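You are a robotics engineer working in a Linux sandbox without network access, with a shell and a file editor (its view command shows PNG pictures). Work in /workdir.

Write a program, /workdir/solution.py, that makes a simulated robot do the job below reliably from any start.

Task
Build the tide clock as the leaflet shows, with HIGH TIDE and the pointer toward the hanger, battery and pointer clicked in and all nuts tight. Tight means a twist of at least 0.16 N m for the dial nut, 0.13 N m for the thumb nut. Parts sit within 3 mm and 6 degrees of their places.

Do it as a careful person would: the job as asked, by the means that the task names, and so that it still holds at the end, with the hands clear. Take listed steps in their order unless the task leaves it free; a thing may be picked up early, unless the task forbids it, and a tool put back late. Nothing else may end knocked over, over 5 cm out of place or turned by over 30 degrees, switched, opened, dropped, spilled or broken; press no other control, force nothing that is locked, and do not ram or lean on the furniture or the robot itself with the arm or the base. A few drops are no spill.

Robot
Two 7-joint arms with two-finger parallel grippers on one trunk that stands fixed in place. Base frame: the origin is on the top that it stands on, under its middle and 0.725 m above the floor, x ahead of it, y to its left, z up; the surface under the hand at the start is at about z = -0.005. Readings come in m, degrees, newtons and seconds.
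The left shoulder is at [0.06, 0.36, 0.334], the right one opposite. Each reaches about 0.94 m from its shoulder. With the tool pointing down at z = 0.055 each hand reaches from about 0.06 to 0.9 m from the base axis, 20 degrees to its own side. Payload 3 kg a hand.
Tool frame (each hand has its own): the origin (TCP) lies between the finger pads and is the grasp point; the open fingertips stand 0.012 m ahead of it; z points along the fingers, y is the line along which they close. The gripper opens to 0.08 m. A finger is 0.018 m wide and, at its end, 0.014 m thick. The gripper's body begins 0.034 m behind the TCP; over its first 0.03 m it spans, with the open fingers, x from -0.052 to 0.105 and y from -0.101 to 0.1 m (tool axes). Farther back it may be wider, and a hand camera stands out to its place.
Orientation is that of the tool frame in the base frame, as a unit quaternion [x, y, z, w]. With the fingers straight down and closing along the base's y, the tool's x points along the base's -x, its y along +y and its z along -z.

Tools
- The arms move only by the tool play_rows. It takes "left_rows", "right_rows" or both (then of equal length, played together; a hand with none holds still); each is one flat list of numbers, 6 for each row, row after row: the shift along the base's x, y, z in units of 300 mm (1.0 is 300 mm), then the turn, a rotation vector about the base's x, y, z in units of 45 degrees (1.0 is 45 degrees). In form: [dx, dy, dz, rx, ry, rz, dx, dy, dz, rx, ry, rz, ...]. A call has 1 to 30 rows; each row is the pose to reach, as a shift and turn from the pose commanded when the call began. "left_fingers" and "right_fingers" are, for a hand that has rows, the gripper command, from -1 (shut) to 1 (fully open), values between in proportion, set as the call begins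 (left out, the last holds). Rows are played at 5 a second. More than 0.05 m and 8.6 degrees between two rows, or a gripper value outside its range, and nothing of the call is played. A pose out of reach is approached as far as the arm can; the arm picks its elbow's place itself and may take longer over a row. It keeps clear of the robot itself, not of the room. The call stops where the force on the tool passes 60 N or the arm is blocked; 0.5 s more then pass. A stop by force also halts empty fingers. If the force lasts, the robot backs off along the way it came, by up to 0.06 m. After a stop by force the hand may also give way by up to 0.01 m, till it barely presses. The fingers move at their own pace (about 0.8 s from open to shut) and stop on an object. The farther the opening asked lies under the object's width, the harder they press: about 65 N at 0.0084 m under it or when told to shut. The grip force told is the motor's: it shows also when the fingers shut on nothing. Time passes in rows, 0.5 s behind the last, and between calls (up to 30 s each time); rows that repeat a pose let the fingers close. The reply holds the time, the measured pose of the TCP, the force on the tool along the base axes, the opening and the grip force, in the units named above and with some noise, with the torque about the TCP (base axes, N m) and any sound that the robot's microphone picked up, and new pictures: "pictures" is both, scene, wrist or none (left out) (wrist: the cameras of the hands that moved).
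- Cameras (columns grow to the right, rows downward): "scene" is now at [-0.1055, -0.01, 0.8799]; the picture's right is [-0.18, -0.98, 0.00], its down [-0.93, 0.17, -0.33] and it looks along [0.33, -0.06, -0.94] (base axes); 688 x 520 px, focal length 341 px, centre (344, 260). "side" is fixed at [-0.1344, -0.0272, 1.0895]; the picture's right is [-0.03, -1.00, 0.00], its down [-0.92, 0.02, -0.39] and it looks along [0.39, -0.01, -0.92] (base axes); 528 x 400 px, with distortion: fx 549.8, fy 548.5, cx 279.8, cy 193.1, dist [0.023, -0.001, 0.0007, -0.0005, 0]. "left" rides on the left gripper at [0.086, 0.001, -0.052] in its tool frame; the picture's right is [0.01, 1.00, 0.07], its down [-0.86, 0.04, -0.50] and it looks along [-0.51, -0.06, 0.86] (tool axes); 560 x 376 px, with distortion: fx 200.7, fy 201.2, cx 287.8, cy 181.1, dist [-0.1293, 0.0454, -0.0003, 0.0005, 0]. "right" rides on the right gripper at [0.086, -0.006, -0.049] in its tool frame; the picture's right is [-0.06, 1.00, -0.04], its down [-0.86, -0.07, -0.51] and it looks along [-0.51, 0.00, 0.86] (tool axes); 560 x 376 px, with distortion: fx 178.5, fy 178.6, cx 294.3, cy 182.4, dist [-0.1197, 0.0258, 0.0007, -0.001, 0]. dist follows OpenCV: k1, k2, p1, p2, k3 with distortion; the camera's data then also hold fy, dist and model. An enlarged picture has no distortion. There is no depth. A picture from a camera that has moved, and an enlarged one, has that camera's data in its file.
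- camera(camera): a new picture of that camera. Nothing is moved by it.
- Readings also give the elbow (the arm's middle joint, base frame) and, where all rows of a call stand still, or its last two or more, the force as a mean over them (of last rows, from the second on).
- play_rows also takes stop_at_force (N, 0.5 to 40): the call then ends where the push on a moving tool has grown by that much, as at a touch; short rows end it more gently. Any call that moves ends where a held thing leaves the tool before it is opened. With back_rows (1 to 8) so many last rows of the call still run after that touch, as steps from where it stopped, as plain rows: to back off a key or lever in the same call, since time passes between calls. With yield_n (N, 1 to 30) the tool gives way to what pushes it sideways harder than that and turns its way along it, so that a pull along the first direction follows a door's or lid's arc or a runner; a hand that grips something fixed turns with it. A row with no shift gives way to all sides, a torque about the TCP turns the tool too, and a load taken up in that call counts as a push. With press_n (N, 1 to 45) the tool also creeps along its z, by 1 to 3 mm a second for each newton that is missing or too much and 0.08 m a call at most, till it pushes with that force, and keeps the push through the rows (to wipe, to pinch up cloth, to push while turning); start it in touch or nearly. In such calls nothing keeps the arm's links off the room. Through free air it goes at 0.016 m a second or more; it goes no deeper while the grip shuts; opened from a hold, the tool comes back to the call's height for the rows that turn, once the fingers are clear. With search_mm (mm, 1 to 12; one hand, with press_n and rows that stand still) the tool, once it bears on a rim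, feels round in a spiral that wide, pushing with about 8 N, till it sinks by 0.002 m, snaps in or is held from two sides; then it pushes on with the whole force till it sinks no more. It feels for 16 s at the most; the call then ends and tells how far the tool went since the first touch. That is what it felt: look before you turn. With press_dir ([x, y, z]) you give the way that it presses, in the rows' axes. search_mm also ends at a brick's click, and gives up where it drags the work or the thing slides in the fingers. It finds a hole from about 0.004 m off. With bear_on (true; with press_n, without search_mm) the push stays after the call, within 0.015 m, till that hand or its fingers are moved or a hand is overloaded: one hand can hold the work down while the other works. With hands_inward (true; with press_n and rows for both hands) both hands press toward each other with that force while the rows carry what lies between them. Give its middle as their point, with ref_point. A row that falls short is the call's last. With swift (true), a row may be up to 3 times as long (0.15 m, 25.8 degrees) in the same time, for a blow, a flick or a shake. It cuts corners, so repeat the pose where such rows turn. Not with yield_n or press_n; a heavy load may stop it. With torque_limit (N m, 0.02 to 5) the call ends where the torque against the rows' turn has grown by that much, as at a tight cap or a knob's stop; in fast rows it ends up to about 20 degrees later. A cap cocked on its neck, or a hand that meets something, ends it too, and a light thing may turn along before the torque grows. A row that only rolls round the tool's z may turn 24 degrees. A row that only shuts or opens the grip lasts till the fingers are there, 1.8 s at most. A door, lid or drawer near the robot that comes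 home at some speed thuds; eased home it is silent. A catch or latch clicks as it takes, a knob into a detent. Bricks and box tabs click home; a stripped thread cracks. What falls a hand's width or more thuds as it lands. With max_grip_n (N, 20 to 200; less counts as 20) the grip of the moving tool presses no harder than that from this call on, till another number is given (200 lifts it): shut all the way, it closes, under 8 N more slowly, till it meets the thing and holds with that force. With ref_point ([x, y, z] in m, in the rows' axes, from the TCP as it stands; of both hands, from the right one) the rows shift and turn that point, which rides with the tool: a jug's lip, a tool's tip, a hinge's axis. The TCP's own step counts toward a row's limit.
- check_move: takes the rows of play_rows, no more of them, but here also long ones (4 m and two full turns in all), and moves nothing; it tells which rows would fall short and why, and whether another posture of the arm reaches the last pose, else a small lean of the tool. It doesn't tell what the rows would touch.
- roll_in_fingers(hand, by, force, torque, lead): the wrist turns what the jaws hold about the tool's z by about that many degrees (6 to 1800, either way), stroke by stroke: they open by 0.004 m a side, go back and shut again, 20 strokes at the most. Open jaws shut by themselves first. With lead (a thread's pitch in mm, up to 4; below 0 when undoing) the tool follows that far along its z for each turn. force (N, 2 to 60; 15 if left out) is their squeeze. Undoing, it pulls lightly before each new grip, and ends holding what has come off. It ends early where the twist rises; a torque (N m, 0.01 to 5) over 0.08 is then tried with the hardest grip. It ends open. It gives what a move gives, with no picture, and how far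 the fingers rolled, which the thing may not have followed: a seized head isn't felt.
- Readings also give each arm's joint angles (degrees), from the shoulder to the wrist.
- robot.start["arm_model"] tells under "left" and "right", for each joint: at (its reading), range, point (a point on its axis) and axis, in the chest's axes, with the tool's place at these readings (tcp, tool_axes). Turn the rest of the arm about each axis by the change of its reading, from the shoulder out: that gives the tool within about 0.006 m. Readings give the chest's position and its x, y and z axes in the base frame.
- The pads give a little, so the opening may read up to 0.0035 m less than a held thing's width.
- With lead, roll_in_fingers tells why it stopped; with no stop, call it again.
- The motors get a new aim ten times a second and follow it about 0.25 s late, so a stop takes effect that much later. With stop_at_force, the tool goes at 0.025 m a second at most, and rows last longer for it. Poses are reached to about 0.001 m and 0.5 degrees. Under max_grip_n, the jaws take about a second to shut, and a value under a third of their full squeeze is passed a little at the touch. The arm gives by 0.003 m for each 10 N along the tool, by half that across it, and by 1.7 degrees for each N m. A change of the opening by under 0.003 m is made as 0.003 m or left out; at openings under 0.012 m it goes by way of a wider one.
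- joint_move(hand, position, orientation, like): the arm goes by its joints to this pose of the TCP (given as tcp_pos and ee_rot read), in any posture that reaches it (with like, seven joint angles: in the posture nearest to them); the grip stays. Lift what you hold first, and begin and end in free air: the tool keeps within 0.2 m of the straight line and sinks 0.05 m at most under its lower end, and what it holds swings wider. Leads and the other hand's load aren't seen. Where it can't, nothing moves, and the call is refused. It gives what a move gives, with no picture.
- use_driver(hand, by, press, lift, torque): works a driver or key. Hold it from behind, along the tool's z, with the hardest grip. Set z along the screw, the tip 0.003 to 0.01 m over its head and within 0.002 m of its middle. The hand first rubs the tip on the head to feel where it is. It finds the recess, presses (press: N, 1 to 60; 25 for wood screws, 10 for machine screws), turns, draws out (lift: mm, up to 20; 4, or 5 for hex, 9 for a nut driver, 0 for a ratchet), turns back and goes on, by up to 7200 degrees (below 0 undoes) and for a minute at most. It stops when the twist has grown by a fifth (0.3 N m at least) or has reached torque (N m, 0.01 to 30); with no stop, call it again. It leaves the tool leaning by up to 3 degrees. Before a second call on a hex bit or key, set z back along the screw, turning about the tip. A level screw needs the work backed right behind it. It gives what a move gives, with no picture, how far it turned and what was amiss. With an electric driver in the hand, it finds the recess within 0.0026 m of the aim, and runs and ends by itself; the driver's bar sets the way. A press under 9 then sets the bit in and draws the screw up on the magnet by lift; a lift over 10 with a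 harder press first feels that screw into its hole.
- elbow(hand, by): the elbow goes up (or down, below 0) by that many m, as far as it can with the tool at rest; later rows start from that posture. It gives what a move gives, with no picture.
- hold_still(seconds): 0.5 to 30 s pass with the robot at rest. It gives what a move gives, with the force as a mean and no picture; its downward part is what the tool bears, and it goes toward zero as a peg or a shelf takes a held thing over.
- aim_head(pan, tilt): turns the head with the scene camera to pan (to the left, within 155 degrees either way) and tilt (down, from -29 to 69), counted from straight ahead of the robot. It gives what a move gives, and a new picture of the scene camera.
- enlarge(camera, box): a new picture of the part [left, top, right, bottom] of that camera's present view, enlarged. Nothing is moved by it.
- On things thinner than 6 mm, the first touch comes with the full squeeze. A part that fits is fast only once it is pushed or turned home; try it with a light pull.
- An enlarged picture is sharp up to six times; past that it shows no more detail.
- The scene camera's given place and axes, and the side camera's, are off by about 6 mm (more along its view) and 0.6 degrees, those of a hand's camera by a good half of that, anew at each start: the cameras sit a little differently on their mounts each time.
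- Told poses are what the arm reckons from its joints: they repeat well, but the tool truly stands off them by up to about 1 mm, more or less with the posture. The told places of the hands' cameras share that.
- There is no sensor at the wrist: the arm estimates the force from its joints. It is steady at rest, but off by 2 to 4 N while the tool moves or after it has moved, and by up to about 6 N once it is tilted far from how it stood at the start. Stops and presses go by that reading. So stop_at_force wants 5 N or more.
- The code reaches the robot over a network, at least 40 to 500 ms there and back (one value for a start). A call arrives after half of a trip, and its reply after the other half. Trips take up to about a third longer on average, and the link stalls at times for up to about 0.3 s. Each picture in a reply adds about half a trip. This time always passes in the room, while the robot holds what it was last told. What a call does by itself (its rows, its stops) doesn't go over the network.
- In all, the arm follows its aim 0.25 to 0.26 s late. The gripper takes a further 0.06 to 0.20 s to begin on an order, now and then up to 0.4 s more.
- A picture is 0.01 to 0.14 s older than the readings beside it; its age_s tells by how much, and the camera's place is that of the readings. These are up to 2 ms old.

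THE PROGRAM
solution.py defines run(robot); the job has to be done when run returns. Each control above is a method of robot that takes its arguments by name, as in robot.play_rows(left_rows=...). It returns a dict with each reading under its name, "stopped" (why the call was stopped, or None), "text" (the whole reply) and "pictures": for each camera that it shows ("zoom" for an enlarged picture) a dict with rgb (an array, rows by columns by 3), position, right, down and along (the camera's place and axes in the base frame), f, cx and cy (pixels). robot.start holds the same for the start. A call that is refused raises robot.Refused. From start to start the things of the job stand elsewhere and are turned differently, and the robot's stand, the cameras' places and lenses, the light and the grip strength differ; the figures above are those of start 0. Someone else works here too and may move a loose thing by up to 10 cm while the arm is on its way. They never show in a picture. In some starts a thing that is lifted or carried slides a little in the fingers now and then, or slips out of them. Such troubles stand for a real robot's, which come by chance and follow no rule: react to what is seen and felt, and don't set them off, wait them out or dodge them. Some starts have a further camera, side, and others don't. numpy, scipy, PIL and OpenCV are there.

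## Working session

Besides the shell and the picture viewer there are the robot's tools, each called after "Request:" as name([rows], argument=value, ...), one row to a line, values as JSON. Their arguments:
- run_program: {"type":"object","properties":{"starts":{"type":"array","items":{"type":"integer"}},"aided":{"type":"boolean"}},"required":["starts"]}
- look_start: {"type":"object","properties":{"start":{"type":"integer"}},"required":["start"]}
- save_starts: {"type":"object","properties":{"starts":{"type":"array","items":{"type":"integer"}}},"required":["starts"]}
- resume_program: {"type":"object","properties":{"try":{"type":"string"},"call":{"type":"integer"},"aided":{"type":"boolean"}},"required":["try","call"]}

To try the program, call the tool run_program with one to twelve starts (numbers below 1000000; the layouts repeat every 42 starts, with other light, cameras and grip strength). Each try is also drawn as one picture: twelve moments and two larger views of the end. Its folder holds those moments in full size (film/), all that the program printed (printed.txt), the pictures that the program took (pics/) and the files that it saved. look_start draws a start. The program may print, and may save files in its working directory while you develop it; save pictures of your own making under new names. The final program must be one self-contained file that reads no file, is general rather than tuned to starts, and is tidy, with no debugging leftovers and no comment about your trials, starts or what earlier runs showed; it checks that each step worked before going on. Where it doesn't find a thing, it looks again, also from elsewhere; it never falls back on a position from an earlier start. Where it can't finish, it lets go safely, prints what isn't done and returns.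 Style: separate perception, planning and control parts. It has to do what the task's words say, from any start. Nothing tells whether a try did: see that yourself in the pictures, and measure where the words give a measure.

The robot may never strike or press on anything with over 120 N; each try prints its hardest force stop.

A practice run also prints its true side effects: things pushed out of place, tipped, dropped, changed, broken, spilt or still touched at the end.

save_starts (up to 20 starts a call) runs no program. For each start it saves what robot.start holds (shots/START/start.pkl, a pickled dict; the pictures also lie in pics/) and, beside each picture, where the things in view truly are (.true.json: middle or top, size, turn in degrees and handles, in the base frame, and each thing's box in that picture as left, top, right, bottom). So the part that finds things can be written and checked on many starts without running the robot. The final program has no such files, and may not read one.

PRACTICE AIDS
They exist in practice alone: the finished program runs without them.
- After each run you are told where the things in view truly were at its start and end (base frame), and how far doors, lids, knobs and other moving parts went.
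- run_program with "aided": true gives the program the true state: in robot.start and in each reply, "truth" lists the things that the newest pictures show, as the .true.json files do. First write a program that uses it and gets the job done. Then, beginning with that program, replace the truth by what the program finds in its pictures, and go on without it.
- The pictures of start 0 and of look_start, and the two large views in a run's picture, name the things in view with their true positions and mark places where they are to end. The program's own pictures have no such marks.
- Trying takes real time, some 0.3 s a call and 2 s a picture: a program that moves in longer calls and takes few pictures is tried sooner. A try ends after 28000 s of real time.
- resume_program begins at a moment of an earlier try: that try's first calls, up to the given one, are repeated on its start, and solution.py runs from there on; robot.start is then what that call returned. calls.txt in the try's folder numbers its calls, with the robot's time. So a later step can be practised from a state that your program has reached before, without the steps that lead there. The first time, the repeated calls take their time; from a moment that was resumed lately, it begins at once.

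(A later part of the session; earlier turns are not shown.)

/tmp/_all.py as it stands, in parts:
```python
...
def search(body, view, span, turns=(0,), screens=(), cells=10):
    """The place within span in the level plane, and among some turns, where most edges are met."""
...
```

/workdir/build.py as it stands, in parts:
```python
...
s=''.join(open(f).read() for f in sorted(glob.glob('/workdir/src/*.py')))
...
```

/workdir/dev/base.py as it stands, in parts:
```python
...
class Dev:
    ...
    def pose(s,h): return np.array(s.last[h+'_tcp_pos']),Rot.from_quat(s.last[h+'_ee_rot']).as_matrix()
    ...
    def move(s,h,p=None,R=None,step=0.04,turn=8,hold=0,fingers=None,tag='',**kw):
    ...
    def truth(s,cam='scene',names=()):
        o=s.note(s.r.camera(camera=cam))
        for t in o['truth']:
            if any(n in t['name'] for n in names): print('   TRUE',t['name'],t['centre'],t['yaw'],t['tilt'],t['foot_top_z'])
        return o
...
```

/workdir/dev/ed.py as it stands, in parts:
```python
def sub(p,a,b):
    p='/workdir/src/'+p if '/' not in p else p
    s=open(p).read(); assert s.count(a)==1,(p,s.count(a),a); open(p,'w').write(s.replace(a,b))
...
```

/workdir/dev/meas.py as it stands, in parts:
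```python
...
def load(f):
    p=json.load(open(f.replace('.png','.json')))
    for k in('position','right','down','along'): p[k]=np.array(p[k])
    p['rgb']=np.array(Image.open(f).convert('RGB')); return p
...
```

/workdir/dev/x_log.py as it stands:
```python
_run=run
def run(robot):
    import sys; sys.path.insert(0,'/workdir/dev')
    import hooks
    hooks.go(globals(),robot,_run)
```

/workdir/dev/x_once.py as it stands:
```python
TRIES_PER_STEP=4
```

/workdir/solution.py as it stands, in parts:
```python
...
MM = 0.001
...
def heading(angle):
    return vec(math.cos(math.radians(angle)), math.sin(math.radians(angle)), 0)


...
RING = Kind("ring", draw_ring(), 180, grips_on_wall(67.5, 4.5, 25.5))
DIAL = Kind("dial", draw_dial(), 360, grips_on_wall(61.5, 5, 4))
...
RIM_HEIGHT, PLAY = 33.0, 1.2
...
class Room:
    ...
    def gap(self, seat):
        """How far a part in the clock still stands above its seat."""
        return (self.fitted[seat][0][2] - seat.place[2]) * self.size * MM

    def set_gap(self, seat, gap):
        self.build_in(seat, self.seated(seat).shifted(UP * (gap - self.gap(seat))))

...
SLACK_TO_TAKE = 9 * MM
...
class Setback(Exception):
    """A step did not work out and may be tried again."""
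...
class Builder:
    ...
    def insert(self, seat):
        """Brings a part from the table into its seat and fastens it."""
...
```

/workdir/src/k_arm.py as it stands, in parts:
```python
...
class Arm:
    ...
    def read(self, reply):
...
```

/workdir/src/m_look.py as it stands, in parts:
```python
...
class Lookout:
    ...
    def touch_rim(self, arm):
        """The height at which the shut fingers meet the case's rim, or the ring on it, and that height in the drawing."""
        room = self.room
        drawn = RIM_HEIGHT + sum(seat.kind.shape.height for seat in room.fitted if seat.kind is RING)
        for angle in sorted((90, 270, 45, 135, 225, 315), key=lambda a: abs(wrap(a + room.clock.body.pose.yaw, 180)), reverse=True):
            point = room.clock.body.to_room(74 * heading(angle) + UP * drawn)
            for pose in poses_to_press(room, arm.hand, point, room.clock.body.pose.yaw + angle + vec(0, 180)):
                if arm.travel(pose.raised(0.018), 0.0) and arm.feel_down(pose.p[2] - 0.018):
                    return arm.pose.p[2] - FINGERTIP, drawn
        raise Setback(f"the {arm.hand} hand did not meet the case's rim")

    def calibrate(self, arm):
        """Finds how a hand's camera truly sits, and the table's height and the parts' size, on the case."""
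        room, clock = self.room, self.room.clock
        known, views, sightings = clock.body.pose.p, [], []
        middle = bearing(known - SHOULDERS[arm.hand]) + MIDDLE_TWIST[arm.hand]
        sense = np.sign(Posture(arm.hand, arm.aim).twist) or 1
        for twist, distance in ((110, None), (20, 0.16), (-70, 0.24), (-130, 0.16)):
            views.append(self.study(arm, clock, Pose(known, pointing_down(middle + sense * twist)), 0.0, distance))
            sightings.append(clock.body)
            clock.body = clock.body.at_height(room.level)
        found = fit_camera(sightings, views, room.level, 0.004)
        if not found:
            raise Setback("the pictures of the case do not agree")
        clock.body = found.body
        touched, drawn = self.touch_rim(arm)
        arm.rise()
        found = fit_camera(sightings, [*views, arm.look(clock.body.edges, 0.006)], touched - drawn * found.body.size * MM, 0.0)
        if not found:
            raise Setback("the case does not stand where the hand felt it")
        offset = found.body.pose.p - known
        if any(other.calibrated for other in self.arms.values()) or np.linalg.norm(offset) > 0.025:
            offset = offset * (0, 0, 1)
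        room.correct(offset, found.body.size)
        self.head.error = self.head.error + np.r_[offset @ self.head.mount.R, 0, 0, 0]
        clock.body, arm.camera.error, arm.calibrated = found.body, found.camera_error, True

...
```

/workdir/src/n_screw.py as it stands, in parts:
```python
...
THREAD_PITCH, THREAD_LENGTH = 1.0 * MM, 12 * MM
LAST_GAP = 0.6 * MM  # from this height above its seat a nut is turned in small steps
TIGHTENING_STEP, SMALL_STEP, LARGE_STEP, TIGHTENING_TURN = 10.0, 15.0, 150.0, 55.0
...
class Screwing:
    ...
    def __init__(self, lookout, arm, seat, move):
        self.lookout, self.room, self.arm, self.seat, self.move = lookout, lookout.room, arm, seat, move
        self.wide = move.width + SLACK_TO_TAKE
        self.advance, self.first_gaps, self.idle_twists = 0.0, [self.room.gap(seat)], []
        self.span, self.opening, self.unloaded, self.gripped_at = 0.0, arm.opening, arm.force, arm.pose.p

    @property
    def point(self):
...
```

```bash
cd /workdir && python - <<'E'
import sys; sys.path.insert(0,'dev')
from ed import *
sub('m_look.py','''        """The height at which the shut fingers meet the case's rim, or the ring on it, and that height in the drawing."""
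        room = self.room
        drawn = RIM_HEIGHT + sum(seat.kind.shape.height for seat in room.fitted if seat.kind is RING)
''','''        """The height at which the shut fingers meet the case's rim, or what lies on it, and that height in the drawing."""
        room = self.room
        drawn = max([RIM_HEIGHT, *(seat.place[2] + seat.kind.shape.height for seat in room.fitted if seat.kind in (DIAL, RING))])
''')
sub('m_look.py','74 * heading(angle)','67 * heading(angle)')
sub('m_look.py','''        if not found:
            raise Setback("the case does not stand where the hand felt it")
        offset = found.body.pose.p - known
        if any(other.calibrated for other in self.arms.values()) or np.linalg.norm(offset) > 0.025:
''','''        measured = any(other.calibrated for other in self.arms.values())
        if not found or measured and abs(found.body.pose.p[2] - room.level) > 4 * MM:
            raise Setback("the case does not stand where the hand felt it")
        offset = found.body.pose.p - known
        if measured or np.linalg.norm(offset) > 0.025:
''')
sub('n_screw.py','''        self.wide = move.width + SLACK_TO_TAKE
''','''        self.wide = move.width + SLACK_TO_TAKE
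        usual_gap = (seat.landing - seat.place[2]) * self.room.size * MM
        if self.room.gap(seat) > usual_gap + PERCH:
            self.room.set_gap(seat, usual_gap)
''')
sub('n_screw.py','''LAST_GAP =''','''PERCH = 2.2 * MM  # a nut that has landed this much too high perches on the thread's end, and will drop onto it
LAST_GAP =''')
E
python build.py dev/x_once.py dev/x_log.py && python -c "
import solution as s; print(s.DIAL.shape.height, s.RING.shape.height)"
```

```text
12 18.9
```

Request:
run_program(starts=[56,58,59,60,61,62,65,66], aided=true)

```text
start 56: the program ran to its end; ended at 1068 s after 946 calls; force stops 0; side effects: none; picture: runs/044_start56/film.png
truly, at the start (base frame, m): wooden clock case middle [0.389, 0.033, 0.027], turned -82.0 degrees; clock movement middle [0.175, 0.174, 0.018], turned 33.0 degrees; tide dial middle [0.426, 0.289, 0.001], turned 169.0 degrees; porthole ring middle [0.4, -0.21, 0.005], turned -85.0 degrees; clock battery middle [0.247, 0.295, 0.008], turned -88.0 degrees; dial nut middle [0.088, -0.146, 0.0], turned -95.0 degrees; clock pointer middle [0.247, -0.252, 0.002], turned -53.0 degrees; thumb nut middle [0.213, -0.045, 0.002], turned 94.0 degrees; thumb nut middle [0.227, 0.033, 0.002], turned 27.0 degrees; leaflet middle [0.622, 0.009, 0.126], turned -88.0 degrees
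truly, at the end (base frame, m): wooden clock case middle [0.387, 0.028, 0.027], turned 175.0 degrees; clock movement middle [0.389, 0.051, 0.024], turned 176.0 degrees; tide dial middle [0.388, 0.047, 0.032], turned 177.0 degrees; porthole ring middle [0.388, 0.048, 0.037], turned 175.0 degrees; clock battery middle [0.39, 0.067, 0.019], turned 176.0 degrees; dial nut middle [0.389, 0.048, 0.034], turned 165.0 degrees; clock pointer middle [0.388, 0.032, 0.045], turned 176.0 degrees; thumb nut middle [0.454, 0.042, 0.052], turned 75.0 degrees; thumb nut middle [0.324, 0.053, 0.052], turned -52.0 degrees
[131] Setback: the right hand did not get through: stopped in row 6 (right hand): the held thing left the tool; the commanded pose is now the measured one
[420] Setback: the left hand did not get through: stopped in row 6 (left hand): the held thing left the tool; the commanded pose is now the measured one
[946] The tide clock is built.

start 58: the program ran to its end; ended at 496 s after 319 calls; force stops 0; side effects: none; picture: runs/044_start58/film.png
truly, at the start (base frame, m): wooden clock case middle [0.383, 0.004, 0.028], turned 103.0 degrees; clock movement middle [0.093, 0.123, 0.018], turned 86.0 degrees; tide dial middle [0.366, 0.225, -0.001], turned 116.0 degrees; porthole ring middle [0.4, -0.257, 0.003], turned -4.0 degrees; clock battery middle [0.15, 0.144, 0.0], turned -73.0 degrees; dial nut middle [0.224, -0.124, -0.002], turned 108.0 degrees; clock pointer middle [0.285, -0.438, 0.0], turned 151.0 degrees; thumb nut middle [0.305, -0.174, 0.0], turned 65.0 degrees; thumb nut middle [0.439, -0.112, 0.0], turned -155.0 degrees; leaflet middle [0.632, 0.031, 0.133], turned -76.0 degrees
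truly, at the end (base frame, m): wooden clock case middle [0.383, 0.004, 0.028], turned 103.0 degrees; clock movement middle [0.409, 0.011, 0.024], turned 103.0 degrees; tide dial middle [0.413, 0.009, 0.054], turned 103.0 degrees; porthole ring middle [0.4, -0.257, 0.003], turned -4.0 degrees; clock battery middle [0.426, 0.015, 0.019], turned 103.0 degrees; dial nut middle [0.224, -0.124, -0.002], turned 108.0 degrees; clock pointer middle [0.285, -0.438, 0.0], turned 151.0 degrees; thumb nut middle [0.305, -0.174, 0.0], turned 65.0 degrees; thumb nut middle [0.439, -0.112, 0.0], turned -155.0 degrees
[163] Setback: the right hand did not get through: stopped in row 8 (right hand): the held thing left the tool; the commanded pose is now the measured one
[210] Setback: the case is not where it was seen
[258] Setback: the case is not where it was seen
[310] Setback: the case is not where it was seen
[319] Not done: dial, dial nut, pointer, ring, first thumb nut, second thumb nut

start 59: the program ran to its end; ended at 980 s after 979 calls; force stops 0; side effects: none; picture: runs/044_start59/film.png
truly, at the start (base frame, m): wooden clock case middle [0.323, 0.0, 0.027], turned 102.0 degrees; clock movement middle [0.107, 0.033, 0.019], turned -115.0 degrees; tide dial middle [0.31, 0.22, 0.002], turned -18.0 degrees; porthole ring middle [0.501, -0.343, 0.005], turned 27.0 degrees; clock battery middle [0.196, 0.182, 0.009], turned -76.0 degrees; dial nut middle [0.329, -0.217, 0.001], turned 81.0 degrees; clock pointer middle [0.377, -0.138, 0.003], turned -94.0 degrees; thumb nut middle [0.275, -0.184, 0.003], turned -37.0 degrees; thumb nut middle [0.275, -0.137, 0.003], turned -36.0 degrees; leaflet middle [0.624, 0.012, 0.132], turned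 -74.0 degrees
truly, at the end (base frame, m): wooden clock case middle [0.328, 0.003, 0.027], turned 11.0 degrees; clock movement middle [0.333, -0.02, 0.025], turned 11.0 degrees; tide dial middle [0.332, -0.016, 0.033], turned 12.0 degrees; porthole ring middle [0.332, -0.017, 0.037], turned 11.0 degrees; clock battery middle [0.336, -0.036, 0.02], turned 11.0 degrees; dial nut middle [0.332, -0.016, 0.034], turned -147.0 degrees; clock pointer middle [0.329, -0.001, 0.046], turned 12.0 degrees; thumb nut middle [0.396, -0.004, 0.052], turned 119.0 degrees; thumb nut middle [0.269, -0.028, 0.052], turned 129.0 degrees
[495] Setback: the pointer is no longer under the hand
[979] The tide clock is built.

start 60: the program ran to its end; ended at 1105 s after 847 calls; force stops 0; side effects: none; picture: runs/044_start60/film.png
truly, at the start (base frame, m): wooden clock case middle [0.359, 0.01, 0.032], turned -77.0 degrees; clock movement middle [0.172, 0.147, 0.023], turned -57.0 degrees; tide dial middle [0.345, 0.228, 0.004], turned -166.0 degrees; porthole ring middle [0.405, -0.32, 0.008], turned 128.0 degrees; clock battery middle [0.191, -0.225, 0.005], turned -71.0 degrees; dial nut middle [0.22, -0.142, 0.002], turned 178.0 degrees; clock pointer middle [0.125, 0.221, 0.004], turned 156.0 degrees; thumb nut middle [0.332, -0.156, 0.004], turned -131.0 degrees; thumb nut middle [0.278, -0.175, 0.004], turned -112.0 degrees; leaflet middle [0.567, 0.087, 0.121], turned -77.0 degrees
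truly, at the end (base frame, m): wooden clock case middle [0.355, 0.0, 0.032], turned -146.0 degrees; clock movement middle [0.34, 0.022, 0.029], turned -146.0 degrees; tide dial middle [0.342, 0.018, 0.039], turned -145.0 degrees; porthole ring middle [0.342, 0.019, 0.043], turned -146.0 degrees; clock battery middle [0.33, 0.037, 0.024], turned -147.0 degrees; dial nut middle [0.342, 0.019, 0.04], turned 7.0 degrees; clock pointer middle [0.352, 0.004, 0.053], turned -146.0 degrees; thumb nut middle [0.403, 0.06, 0.06], turned 112.0 degrees; thumb nut middle [0.281, -0.023, 0.06], turned 91.0 degrees
[200] Setback: the dial nut is no longer under the hand
[847] The tide clock is built.

start 61: the program ran to its end; ended at 891 s after 850 calls; force stops 0; side effects: none; picture: runs/044_start61/film.png
truly, at the start (base frame, m): wooden clock case middle [0.32, -0.1, 0.026], turned 119.0 degrees; clock movement middle [0.122, 0.007, 0.017], turned 23.0 degrees; tide dial middle [0.516, -0.238, 0.0], turned 163.0 degrees; porthole ring middle [0.2, 0.11, 0.003], turned 39.0 degrees; clock battery middle [0.075, 0.093, 0.007], turned -53.0 degrees; dial nut middle [0.464, -0.061, -0.002], turned 166.0 degrees; clock pointer middle [0.383, -0.387, 0.0], turned -10.0 degrees; thumb nut middle [0.259, -0.37, 0.0], turned 78.0 degrees; thumb nut middle [0.136, -0.133, 0.0], turned -7.0 degrees; leaflet middle [0.487, 0.149, 0.137], turned -54.0 degrees
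truly, at the end (base frame, m): wooden clock case middle [0.309, -0.092, 0.026], turned 83.0 degrees; clock movement middle [0.333, -0.095, 0.023], turned 83.0 degrees; tide dial middle [0.329, -0.094, 0.031], turned 83.0 degrees; porthole ring middle [0.33, -0.095, 0.036], turned -97.0 degrees; clock battery middle [0.349, -0.097, 0.018], turned 82.0 degrees; dial nut middle [0.329, -0.094, 0.033], turned -87.0 degrees; clock pointer middle [0.313, -0.092, 0.044], turned 83.0 degrees; thumb nut middle [0.337, -0.029, 0.051], turned -141.0 degrees; thumb nut middle [0.321, -0.16, 0.051], turned 150.0 degrees
[850] The tide clock is built.

start 62: the program ran to its end; ended at 1073 s after 796 calls; force stops 0; side effects: none; picture: runs/044_start62/film.png
truly, at the start (base frame, m): wooden clock case middle [0.405, 0.0, 0.027], turned -146.0 degrees; clock movement middle [0.358, 0.199, 0.019], turned 44.0 degrees; tide dial middle [0.402, 0.307, 0.002], turned -106.0 degrees; porthole ring middle [0.36, -0.331, 0.005], turned 101.0 degrees; clock battery middle [0.267, 0.242, 0.009], turned -86.0 degrees; dial nut middle [0.369, -0.177, 0.0], turned -97.0 degrees; clock pointer middle [0.211, -0.095, 0.002], turned 37.0 degrees; thumb nut middle [0.272, -0.202, 0.002], turned 109.0 degrees; thumb nut middle [0.289, -0.134, 0.002], turned -89.0 degrees; leaflet middle [0.658, -0.042, 0.136], turned -87.0 degrees
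truly, at the end (base frame, m): wooden clock case middle [0.391, 0.0, 0.027], turned -163.0 degrees; clock movement middle [0.383, 0.023, 0.024], turned -163.0 degrees; tide dial middle [0.384, 0.019, 0.032], turned -163.0 degrees; porthole ring middle [0.384, 0.019, 0.037], turned -163.0 degrees; clock battery middle [0.379, 0.038, 0.02], turned -164.0 degrees; dial nut middle [0.384, 0.019, 0.034], turned -61.0 degrees; clock pointer middle [0.389, 0.004, 0.045], turned -162.0 degrees; thumb nut middle [0.446, 0.038, 0.051], turned 178.0 degrees; thumb nut middle [0.324, 0.0, 0.051], turned -59.0 degrees
[796] The tide clock is built.

start 65: the program ran to its end; ended at 1141 s after 1029 calls; force stops 0; side effects: none; picture: runs/044_start65/film.png
truly, at the start (base frame, m): wooden clock case middle [0.413, -0.166, 0.028], turned -97.0 degrees; clock movement middle [0.234, 0.164, 0.019], turned -12.0 degrees; tide dial middle [0.153, -0.112, 0.001], turned 126.0 degrees; porthole ring middle [0.399, -0.43, 0.004], turned 23.0 degrees; clock battery middle [0.199, 0.053, 0.002], turned -118.0 degrees; dial nut middle [0.245, -0.57, -0.001], turned 151.0 degrees; clock pointer middle [0.186, -0.262, 0.001], turned -123.0 degrees; thumb nut middle [0.214, -0.487, 0.001], turned -72.0 degrees; thumb nut middle [0.263, -0.286, 0.001], turned -135.0 degrees; leaflet middle [0.645, -0.209, 0.134], turned -90.0 degrees
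truly, at the end (base frame, m): wooden clock case middle [0.425, -0.194, 0.028], turned -140.0 degrees; clock movement middle [0.409, -0.175, 0.025], turned -140.0 degrees; tide dial middle [0.411, -0.178, 0.034], turned -140.0 degrees; porthole ring middle [0.411, -0.178, 0.038], turned 40.0 degrees; clock battery middle [0.398, -0.162, 0.02], turned -140.0 degrees; dial nut middle [0.411, -0.178, 0.035], turned 44.0 degrees; clock pointer middle [0.422, -0.191, 0.047], turned -140.0 degrees; thumb nut middle [0.464, -0.133, 0.054], turned -149.0 degrees; thumb nut middle [0.358, -0.223, 0.054], turned 68.0 degrees
[203] Setback: the dial nut is no longer under the hand
[816] Setback: the right hand was stopped on its way up: stopped in row 4 (right hand): the held thing left the tool; the commanded pose is now the measured one
[1029] The tide clock is built.

start 66: the program ran to its end; ended at 1097 s after 921 calls; force stops 0; side effects: none; picture: runs/044_start66/film.png
truly, at the start (base frame, m): wooden clock case middle [0.251, -0.04, 0.024], turned 168.0 degrees; clock movement middle [0.461, -0.013, 0.015], turned -135.0 degrees; tide dial middle [0.473, 0.228, -0.003], turned -143.0 degrees; porthole ring middle [0.357, -0.405, 0.001], turned -6.0 degrees; clock battery middle [0.307, 0.257, -0.002], turned -94.0 degrees; dial nut middle [0.388, -0.133, -0.005], turned 139.0 degrees; clock pointer middle [0.3, -0.248, -0.002], turned 102.0 degrees; thumb nut middle [0.374, -0.249, -0.002], turned 21.0 degrees; thumb nut middle [0.152, -0.147, -0.002], turned 88.0 degrees; leaflet middle [0.627, -0.117, 0.121], turned -102.0 degrees
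truly, at the end (base frame, m): wooden clock case middle [0.248, -0.045, 0.024], turned 64.0 degrees; clock movement middle [0.27, -0.056, 0.021], turned 63.0 degrees; tide dial middle [0.266, -0.054, 0.03], turned 65.0 degrees; porthole ring middle [0.267, -0.054, 0.034], turned -117.0 degrees; clock battery middle [0.285, -0.063, 0.016], turned 64.0 degrees; dial nut middle [0.266, -0.054, 0.031], turned -65.0 degrees; clock pointer middle [0.251, -0.047, 0.043], turned 64.0 degrees; thumb nut middle [0.297, 0.007, 0.05], turned 114.0 degrees; thumb nut middle [0.236, -0.116, 0.05], turned -92.0 degrees
[655] Setback: the fingers did not close on the thumb nut
[921] The tide clock is built.
```

```bash
cd /workdir && W=200 ./lf 044_start58 155 168; ./lg 044_start58 166 212 | cut -c1-150; ls runs/044_start58/film; python - <<'E'
import pickle
T=pickle.load(open('/workdir/runs/044_start58/truth.pkl','rb'))
print([t for t in T[max(T)] if 'tide' in t['name']])
E
```

```text
155  242   . r 4 [308.0 196.9 88.6] F [-0.5 1.4 0.8] Tz 0.1 w12.9 
156  245   . r 3 [308.4 196.9 26.8] F [-0.7 -0.7 0.6] Tz -0.02 w12.9 
157  245   triangulate dial [365.7 225.1 -7.0] yaw116.1 d [-0.1 0.1 -0.3] sc0.84 n364 ERR[-0.3 0.1 -0.0] y0.1
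157  245   triangulate dial [365.6 225.2 -7.0] yaw116.1 d [-0.1 0.0 0.0] sc0.83 n175 ERR[-0.4 0.2 -0.0] y0.1
158  246   . r 1 [308.3 196.9 26.9] F [-0.5 -0.6 0.7] Tz -0.02 w12.9 
159  249   . r 7 [308.2 196.6 10.7] F [0.1 0.1 -0.2] Tz 0.06 w12.9 
160  250   . r 1 [308.0 196.6 10.8] F [0.1 0.3 -0.4] Tz 0.06 w2.2 
161  252   . r 4 [308.3 196.3 94.2] F [0.4 2.0 0.5] Tz -0.01 w2.2 
161  252 >> bring_over  dial  real270
162  252   . check right ok
163  254   . r 8 [342.8 -7.1 98.2] F [1.1 1.3 0.6] Tz -0.09 w0.0 stopped in row 8 (right hand): the held thing left the tool
163  254 PRINT Setback: the right hand did not get through: stopped in row 8 (right hand): the held thing left the tool
163  254 >> free_hands  real273
164  255   . r 1 [342.8 -6.9 98.2] F [1.2 1.2 0.5] Tz -0.09 w0.0 
165  257   . r 1 [342.8 -6.9 98.1] F [1.2 1.1 0.5] Tz -0.08 w10.9 
166  258   . r 1 [342.6 -7.1 107.8] F [1.2 0.8 -0.3] Tz 0.03 w10.9 
166  258 >> survey  real275
167  258   . check right ok
168  260   . r 3 [384.2 -78.1 192.5] F [-0.1 0.3 0.0] Tz -0.06 w10.9 
166  258 >> survey  real275
179  265   seen case [405.1 10.0 -6.7] yaw103.2 sc0.53 ERR[0.8 1.1 0.3] y0.2
179  265   seen ring [399.8 -253.1 -6.7] yaw176.7 sc0.83 ERR[-0.2 3.9 0.3] y0.7
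179  265   seen pointer [294.4 -417.9 -6.7] yaw150.9 sc0.84 ERR[0.8 4.5 0.3] y-0.1
179  265   seen thumb nut [305.8 -171.6 -6.7] yaw0.0 sc0.89 ERR[0.8 2.4 0.3]
179  265   seen thumb nut [438.0 -110.4 -6.7] yaw0.0 sc0.86 ERR[-1.0 1.6 0.3]
179  265   seen dial nut [225.8 -121.2 -6.7] yaw0.0 sc0.86 ERR[1.8 2.8 0.3]
179  265 >> fit_part dial  real296
179  265 >> search_table dial  real296
182  282   seen case [405.1 10.0 -6.7] yaw103.2 sc0.53 ERR[0.8 1.1 0.3] y0.2
182  282   seen ring [399.8 -253.1 -6.7] yaw176.7 sc0.83 ERR[-0.2 3.9 0.3] y0.7
182  282   seen pointer [294.4 -417.9 -6.7] yaw150.9 sc0.84 ERR[0.8 4.5 0.3] y-0.1
182  282   seen thumb nut [305.8 -171.6 -6.7] yaw0.0 sc0.89 ERR[0.8 2.4 0.3]
182  282   seen thumb nut [438.0 -110.4 -6.7] yaw0.0 sc0.86 ERR[-1.0 1.6 0.3]
182  282   seen dial nut [225.8 -121.2 -6.7] yaw0.0 sc0.86 ERR[1.8 2.8 0.3]
185  286   seen case [405.1 10.0 -6.7] yaw103.2 sc0.53 ERR[0.8 1.1 0.3] y0.2
185  286   seen ring [399.8 -253.1 -6.7] yaw176.7 sc0.83 ERR[-0.2 3.9 0.3] y0.7
185  286   seen pointer [294.4 -417.9 -6.7] yaw150.9 sc0.84 ERR[0.8 4.5 0.3] y-0.1
185  286   seen thumb nut [305.8 -171.6 -6.7] yaw0.0 sc0.89 ERR[0.8 2.4 0.3]
185  286   seen thumb nut [438.0 -110.4 -6.7] yaw0.0 sc0.86 ERR[-1.0 1.6 0.3]
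185  286   seen dial nut [225.8 -121.2 -6.7] yaw0.0 sc0.86 ERR[1.8 2.8 0.3]
189  293   seen case [405.1 10.0 -6.7] yaw103.2 sc0.53 ERR[0.8 1.1 0.3] y0.2
189  293   seen ring [399.8 -253.1 -6.7] yaw176.7 sc0.83 ERR[-0.2 3.9 0.3] y0.7
189  293   seen pointer [294.4 -417.9 -6.7] yaw150.9 sc0.84 ERR[0.8 4.5 0.3] y-0.1
189  293   seen thumb nut [305.8 -171.6 -6.7] yaw0.0 sc0.89 ERR[0.8 2.4 0.3]
189  293   seen thumb nut [438.0 -110.4 -6.7] yaw0.0 sc0.86 ERR[-1.0 1.6 0.3]
189  293   seen dial nut [225.8 -121.2 -6.7] yaw0.0 sc0.86 ERR[1.8 2.8 0.3]
194  300 >> calibrate   real317
194  300 >> study  case     real317
198  305   find_again True case [402.4 7.6 -6.7] yaw103.4 sc0.49 ERR[-2.0 -1.3 0.3] y0.4
198  305 >> study  case     real322
202  312   find_again True case [402.6 11.8 -6.7] yaw103.2 sc0.45 ERR[-1.8 2.8 0.3] y0.2
202  312 >> study  case     real328
205  317   find_again False case [402.6 11.8 -6.7] yaw103.2 sc0.45 ERR[-1.8 2.8 0.3] y0.2
206  317   find_again False case [402.6 11.8 -6.7] yaw103.2 sc0.45 ERR[-1.8 2.8 0.3] y0.2
209  323   find_again False case [402.6 11.8 -6.7] yaw103.2 sc0.45 ERR[-1.8 2.8 0.3] y0.2
210  323   find_again False case [402.6 11.8 -6.7] yaw103.2 sc0.45 ERR[-1.8 2.8 0.3] y0.2
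210  323   calib left [0.0 0.0 0.0] [0. 0. 0.] size1.0441 level-6.7 ['0.24', '0.23', '0.16', '0.17', '0.18', '0.17', '0.18', '0.33'] ERR[-1.8 2.8 0.3]
210  323 PRINT Setback: the case is not where it was seen
210  323 >> free_hands  real344
212  329 >> survey  real346
00_0s.png
01_33s.png
02_61s.png
03_88s.png
04_113s.png
05_144s.png
06_173s.png
07_215s.png
08_266s.png
09_334s.png
10_414s.png
11_496s.png
[{'name': 'tide dial', 'centre': [0.413, 0.009, 0.054], 'size': [0.132, 0.132, 0.013], 'yaw': 103.0, 'tilt': 18, 'foot_top_z': [0.021, 0.087]}]
```

View /workdir/runs/044_start58/film.png

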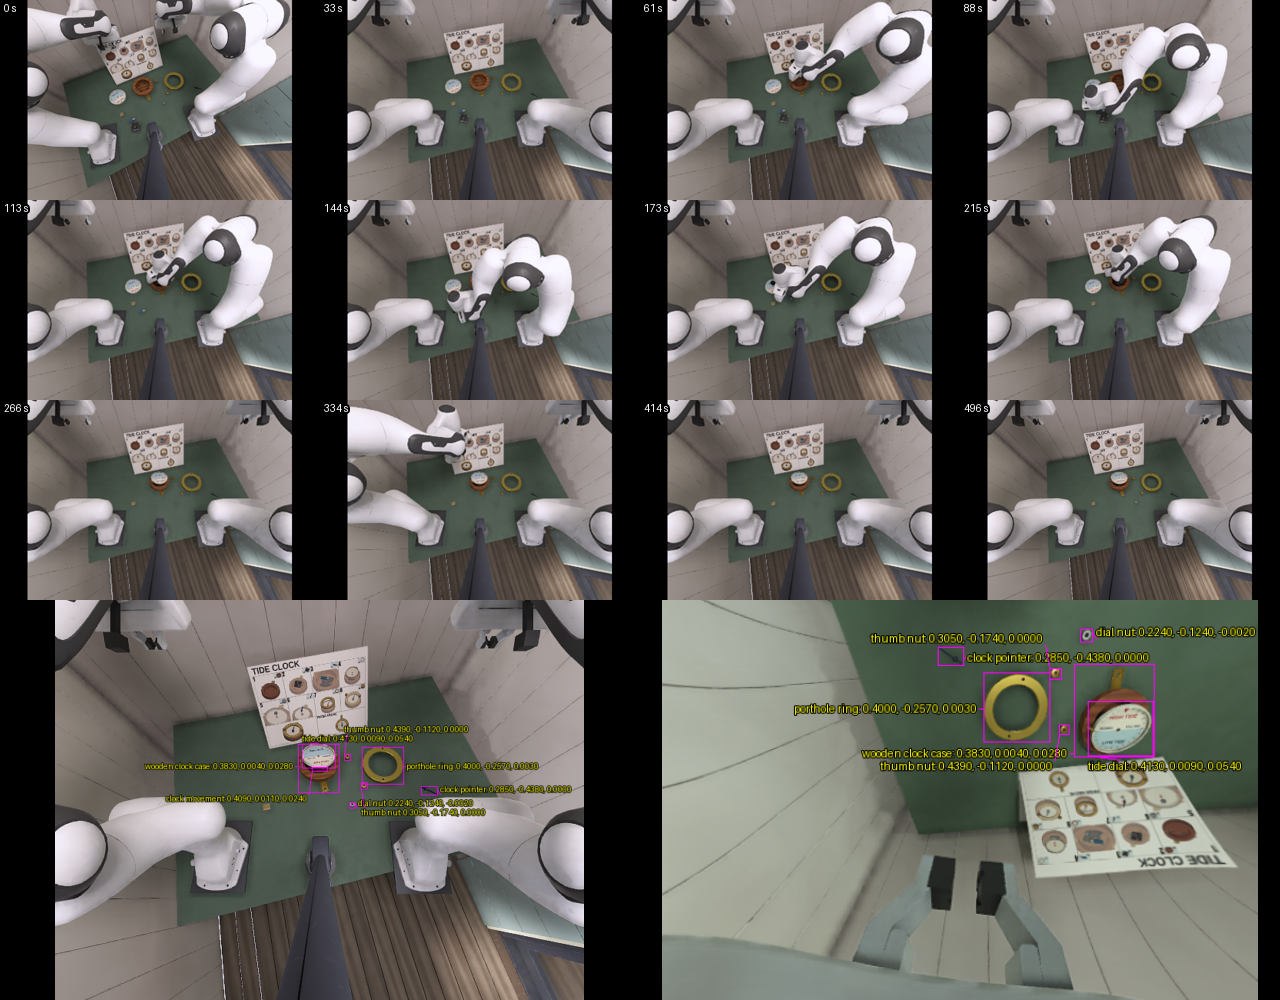

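```bash
cd /workdir && cat > dev/slips.py <<'E'
import glob,re,pickle,sys,numpy as np
NM={'movement':'clock movement','dial':'tide dial','ring':'porthole ring','battery':'clock battery','dial nut':'dial nut','pointer':'clock pointer','thumb nut':'thumb nut'}
n=0
for pat in sys.argv[1:]:
  for d in sorted(glob.glob('/workdir/runs/%s_start*'%pat)):
    try: L=open(d+'/log.txt').read().split('\n'); T=pickle.load(open(d+'/truth.pkl','rb'))
    except Exception: continue
    n+=1
    for l in L:
        m=re.search(r'>> take\s+(\w+( nut)?)',l)
        if m: part=m[1]
        if '   . ' in l and 'left the tool' in l:
            c=int(l.split()[0]); p=np.array(re.search(r'\[([^\]]*)\]',l)[1].split(),float)/1e3
            ks=[k for k in sorted(T) if k>c and any(t['name']==NM[part] for t in T[k]) and any('case' in t['name'] for t in T[k])]
            if not ks: print(d[14:],c,part,'no truth'); continue
            t=min((t for t in T[ks[0]] if t['name']==NM[part]),key=lambda t:np.linalg.norm(t['centre']-p)); cs=[t for t in T[ks[0]] if 'case' in t['name']][0]
            a=np.radians(cs['yaw']+90); cc=np.array(cs['centre'][:2])-.021*np.array([np.cos(a),np.sin(a)])
            print(d[14:],c,part,'tcp-clock %.0f'%(np.linalg.norm(p[:2]-cc)*1e3),'z%.0f'%(p[2]*1e3),'part-clock %.0f'%(np.linalg.norm(t['centre'][:2]-cc)*1e3),'z',t['centre'][2],'tilt',t['tilt'])
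print(n,'tries')
E
python dev/slips.py '02[5-9]' '03[015678]' '04[34]'
```

```text
028_start11 191 dial nut tcp-clock 325 z92 part-clock 377 z -0.005 tilt 0
028_start12 238 pointer tcp-clock 295 z92 part-clock 340 z 0.0 tilt 0
028_start12 338 thumb nut tcp-clock 357 z88 part-clock 363 z 0.0 tilt 0
030_start11 163 dial nut tcp-clock 96 z93 part-clock 159 z -0.005 tilt 0
030_start8 788 thumb nut tcp-clock 63 z66 part-clock 65 z 0.054 tilt 0
031_start11 52 movement tcp-clock 106 z118 part-clock 171 z 0.016 tilt 0
031_start11 422 ring tcp-clock 209 z79 part-clock 271 z 0.001 tilt 0
031_start12 143 dial tcp-clock 357 z77 part-clock 417 z 0.0 tilt 0
031_start12 645 thumb nut tcp-clock 355 z91 part-clock 353 z 0.003 tilt 90
036_start13 223 dial tcp-clock 36 z93 part-clock 146 z 0.002 tilt 0
038_start22 66 movement tcp-clock 186 z121 part-clock 193 z 0.023 tilt 0
038_start68 98 ring tcp-clock 189 z84 part-clock 231 z 0.007 tilt 0
043_start57 165 dial nut tcp-clock 335 z98 part-clock 346 z 0.002 tilt 0
044_start56 131 dial tcp-clock 139 z91 part-clock 204 z 0.001 tilt 0
044_start56 420 pointer tcp-clock 126 z89 part-clock 187 z 0.0 tilt 88
044_start58 163 dial tcp-clock 63 z98 part-clock 10 z 0.054 tilt 18
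044_start65 816 thumb nut tcp-clock 181 z84 part-clock 182 z 0.001 tilt 0
72 tries
```

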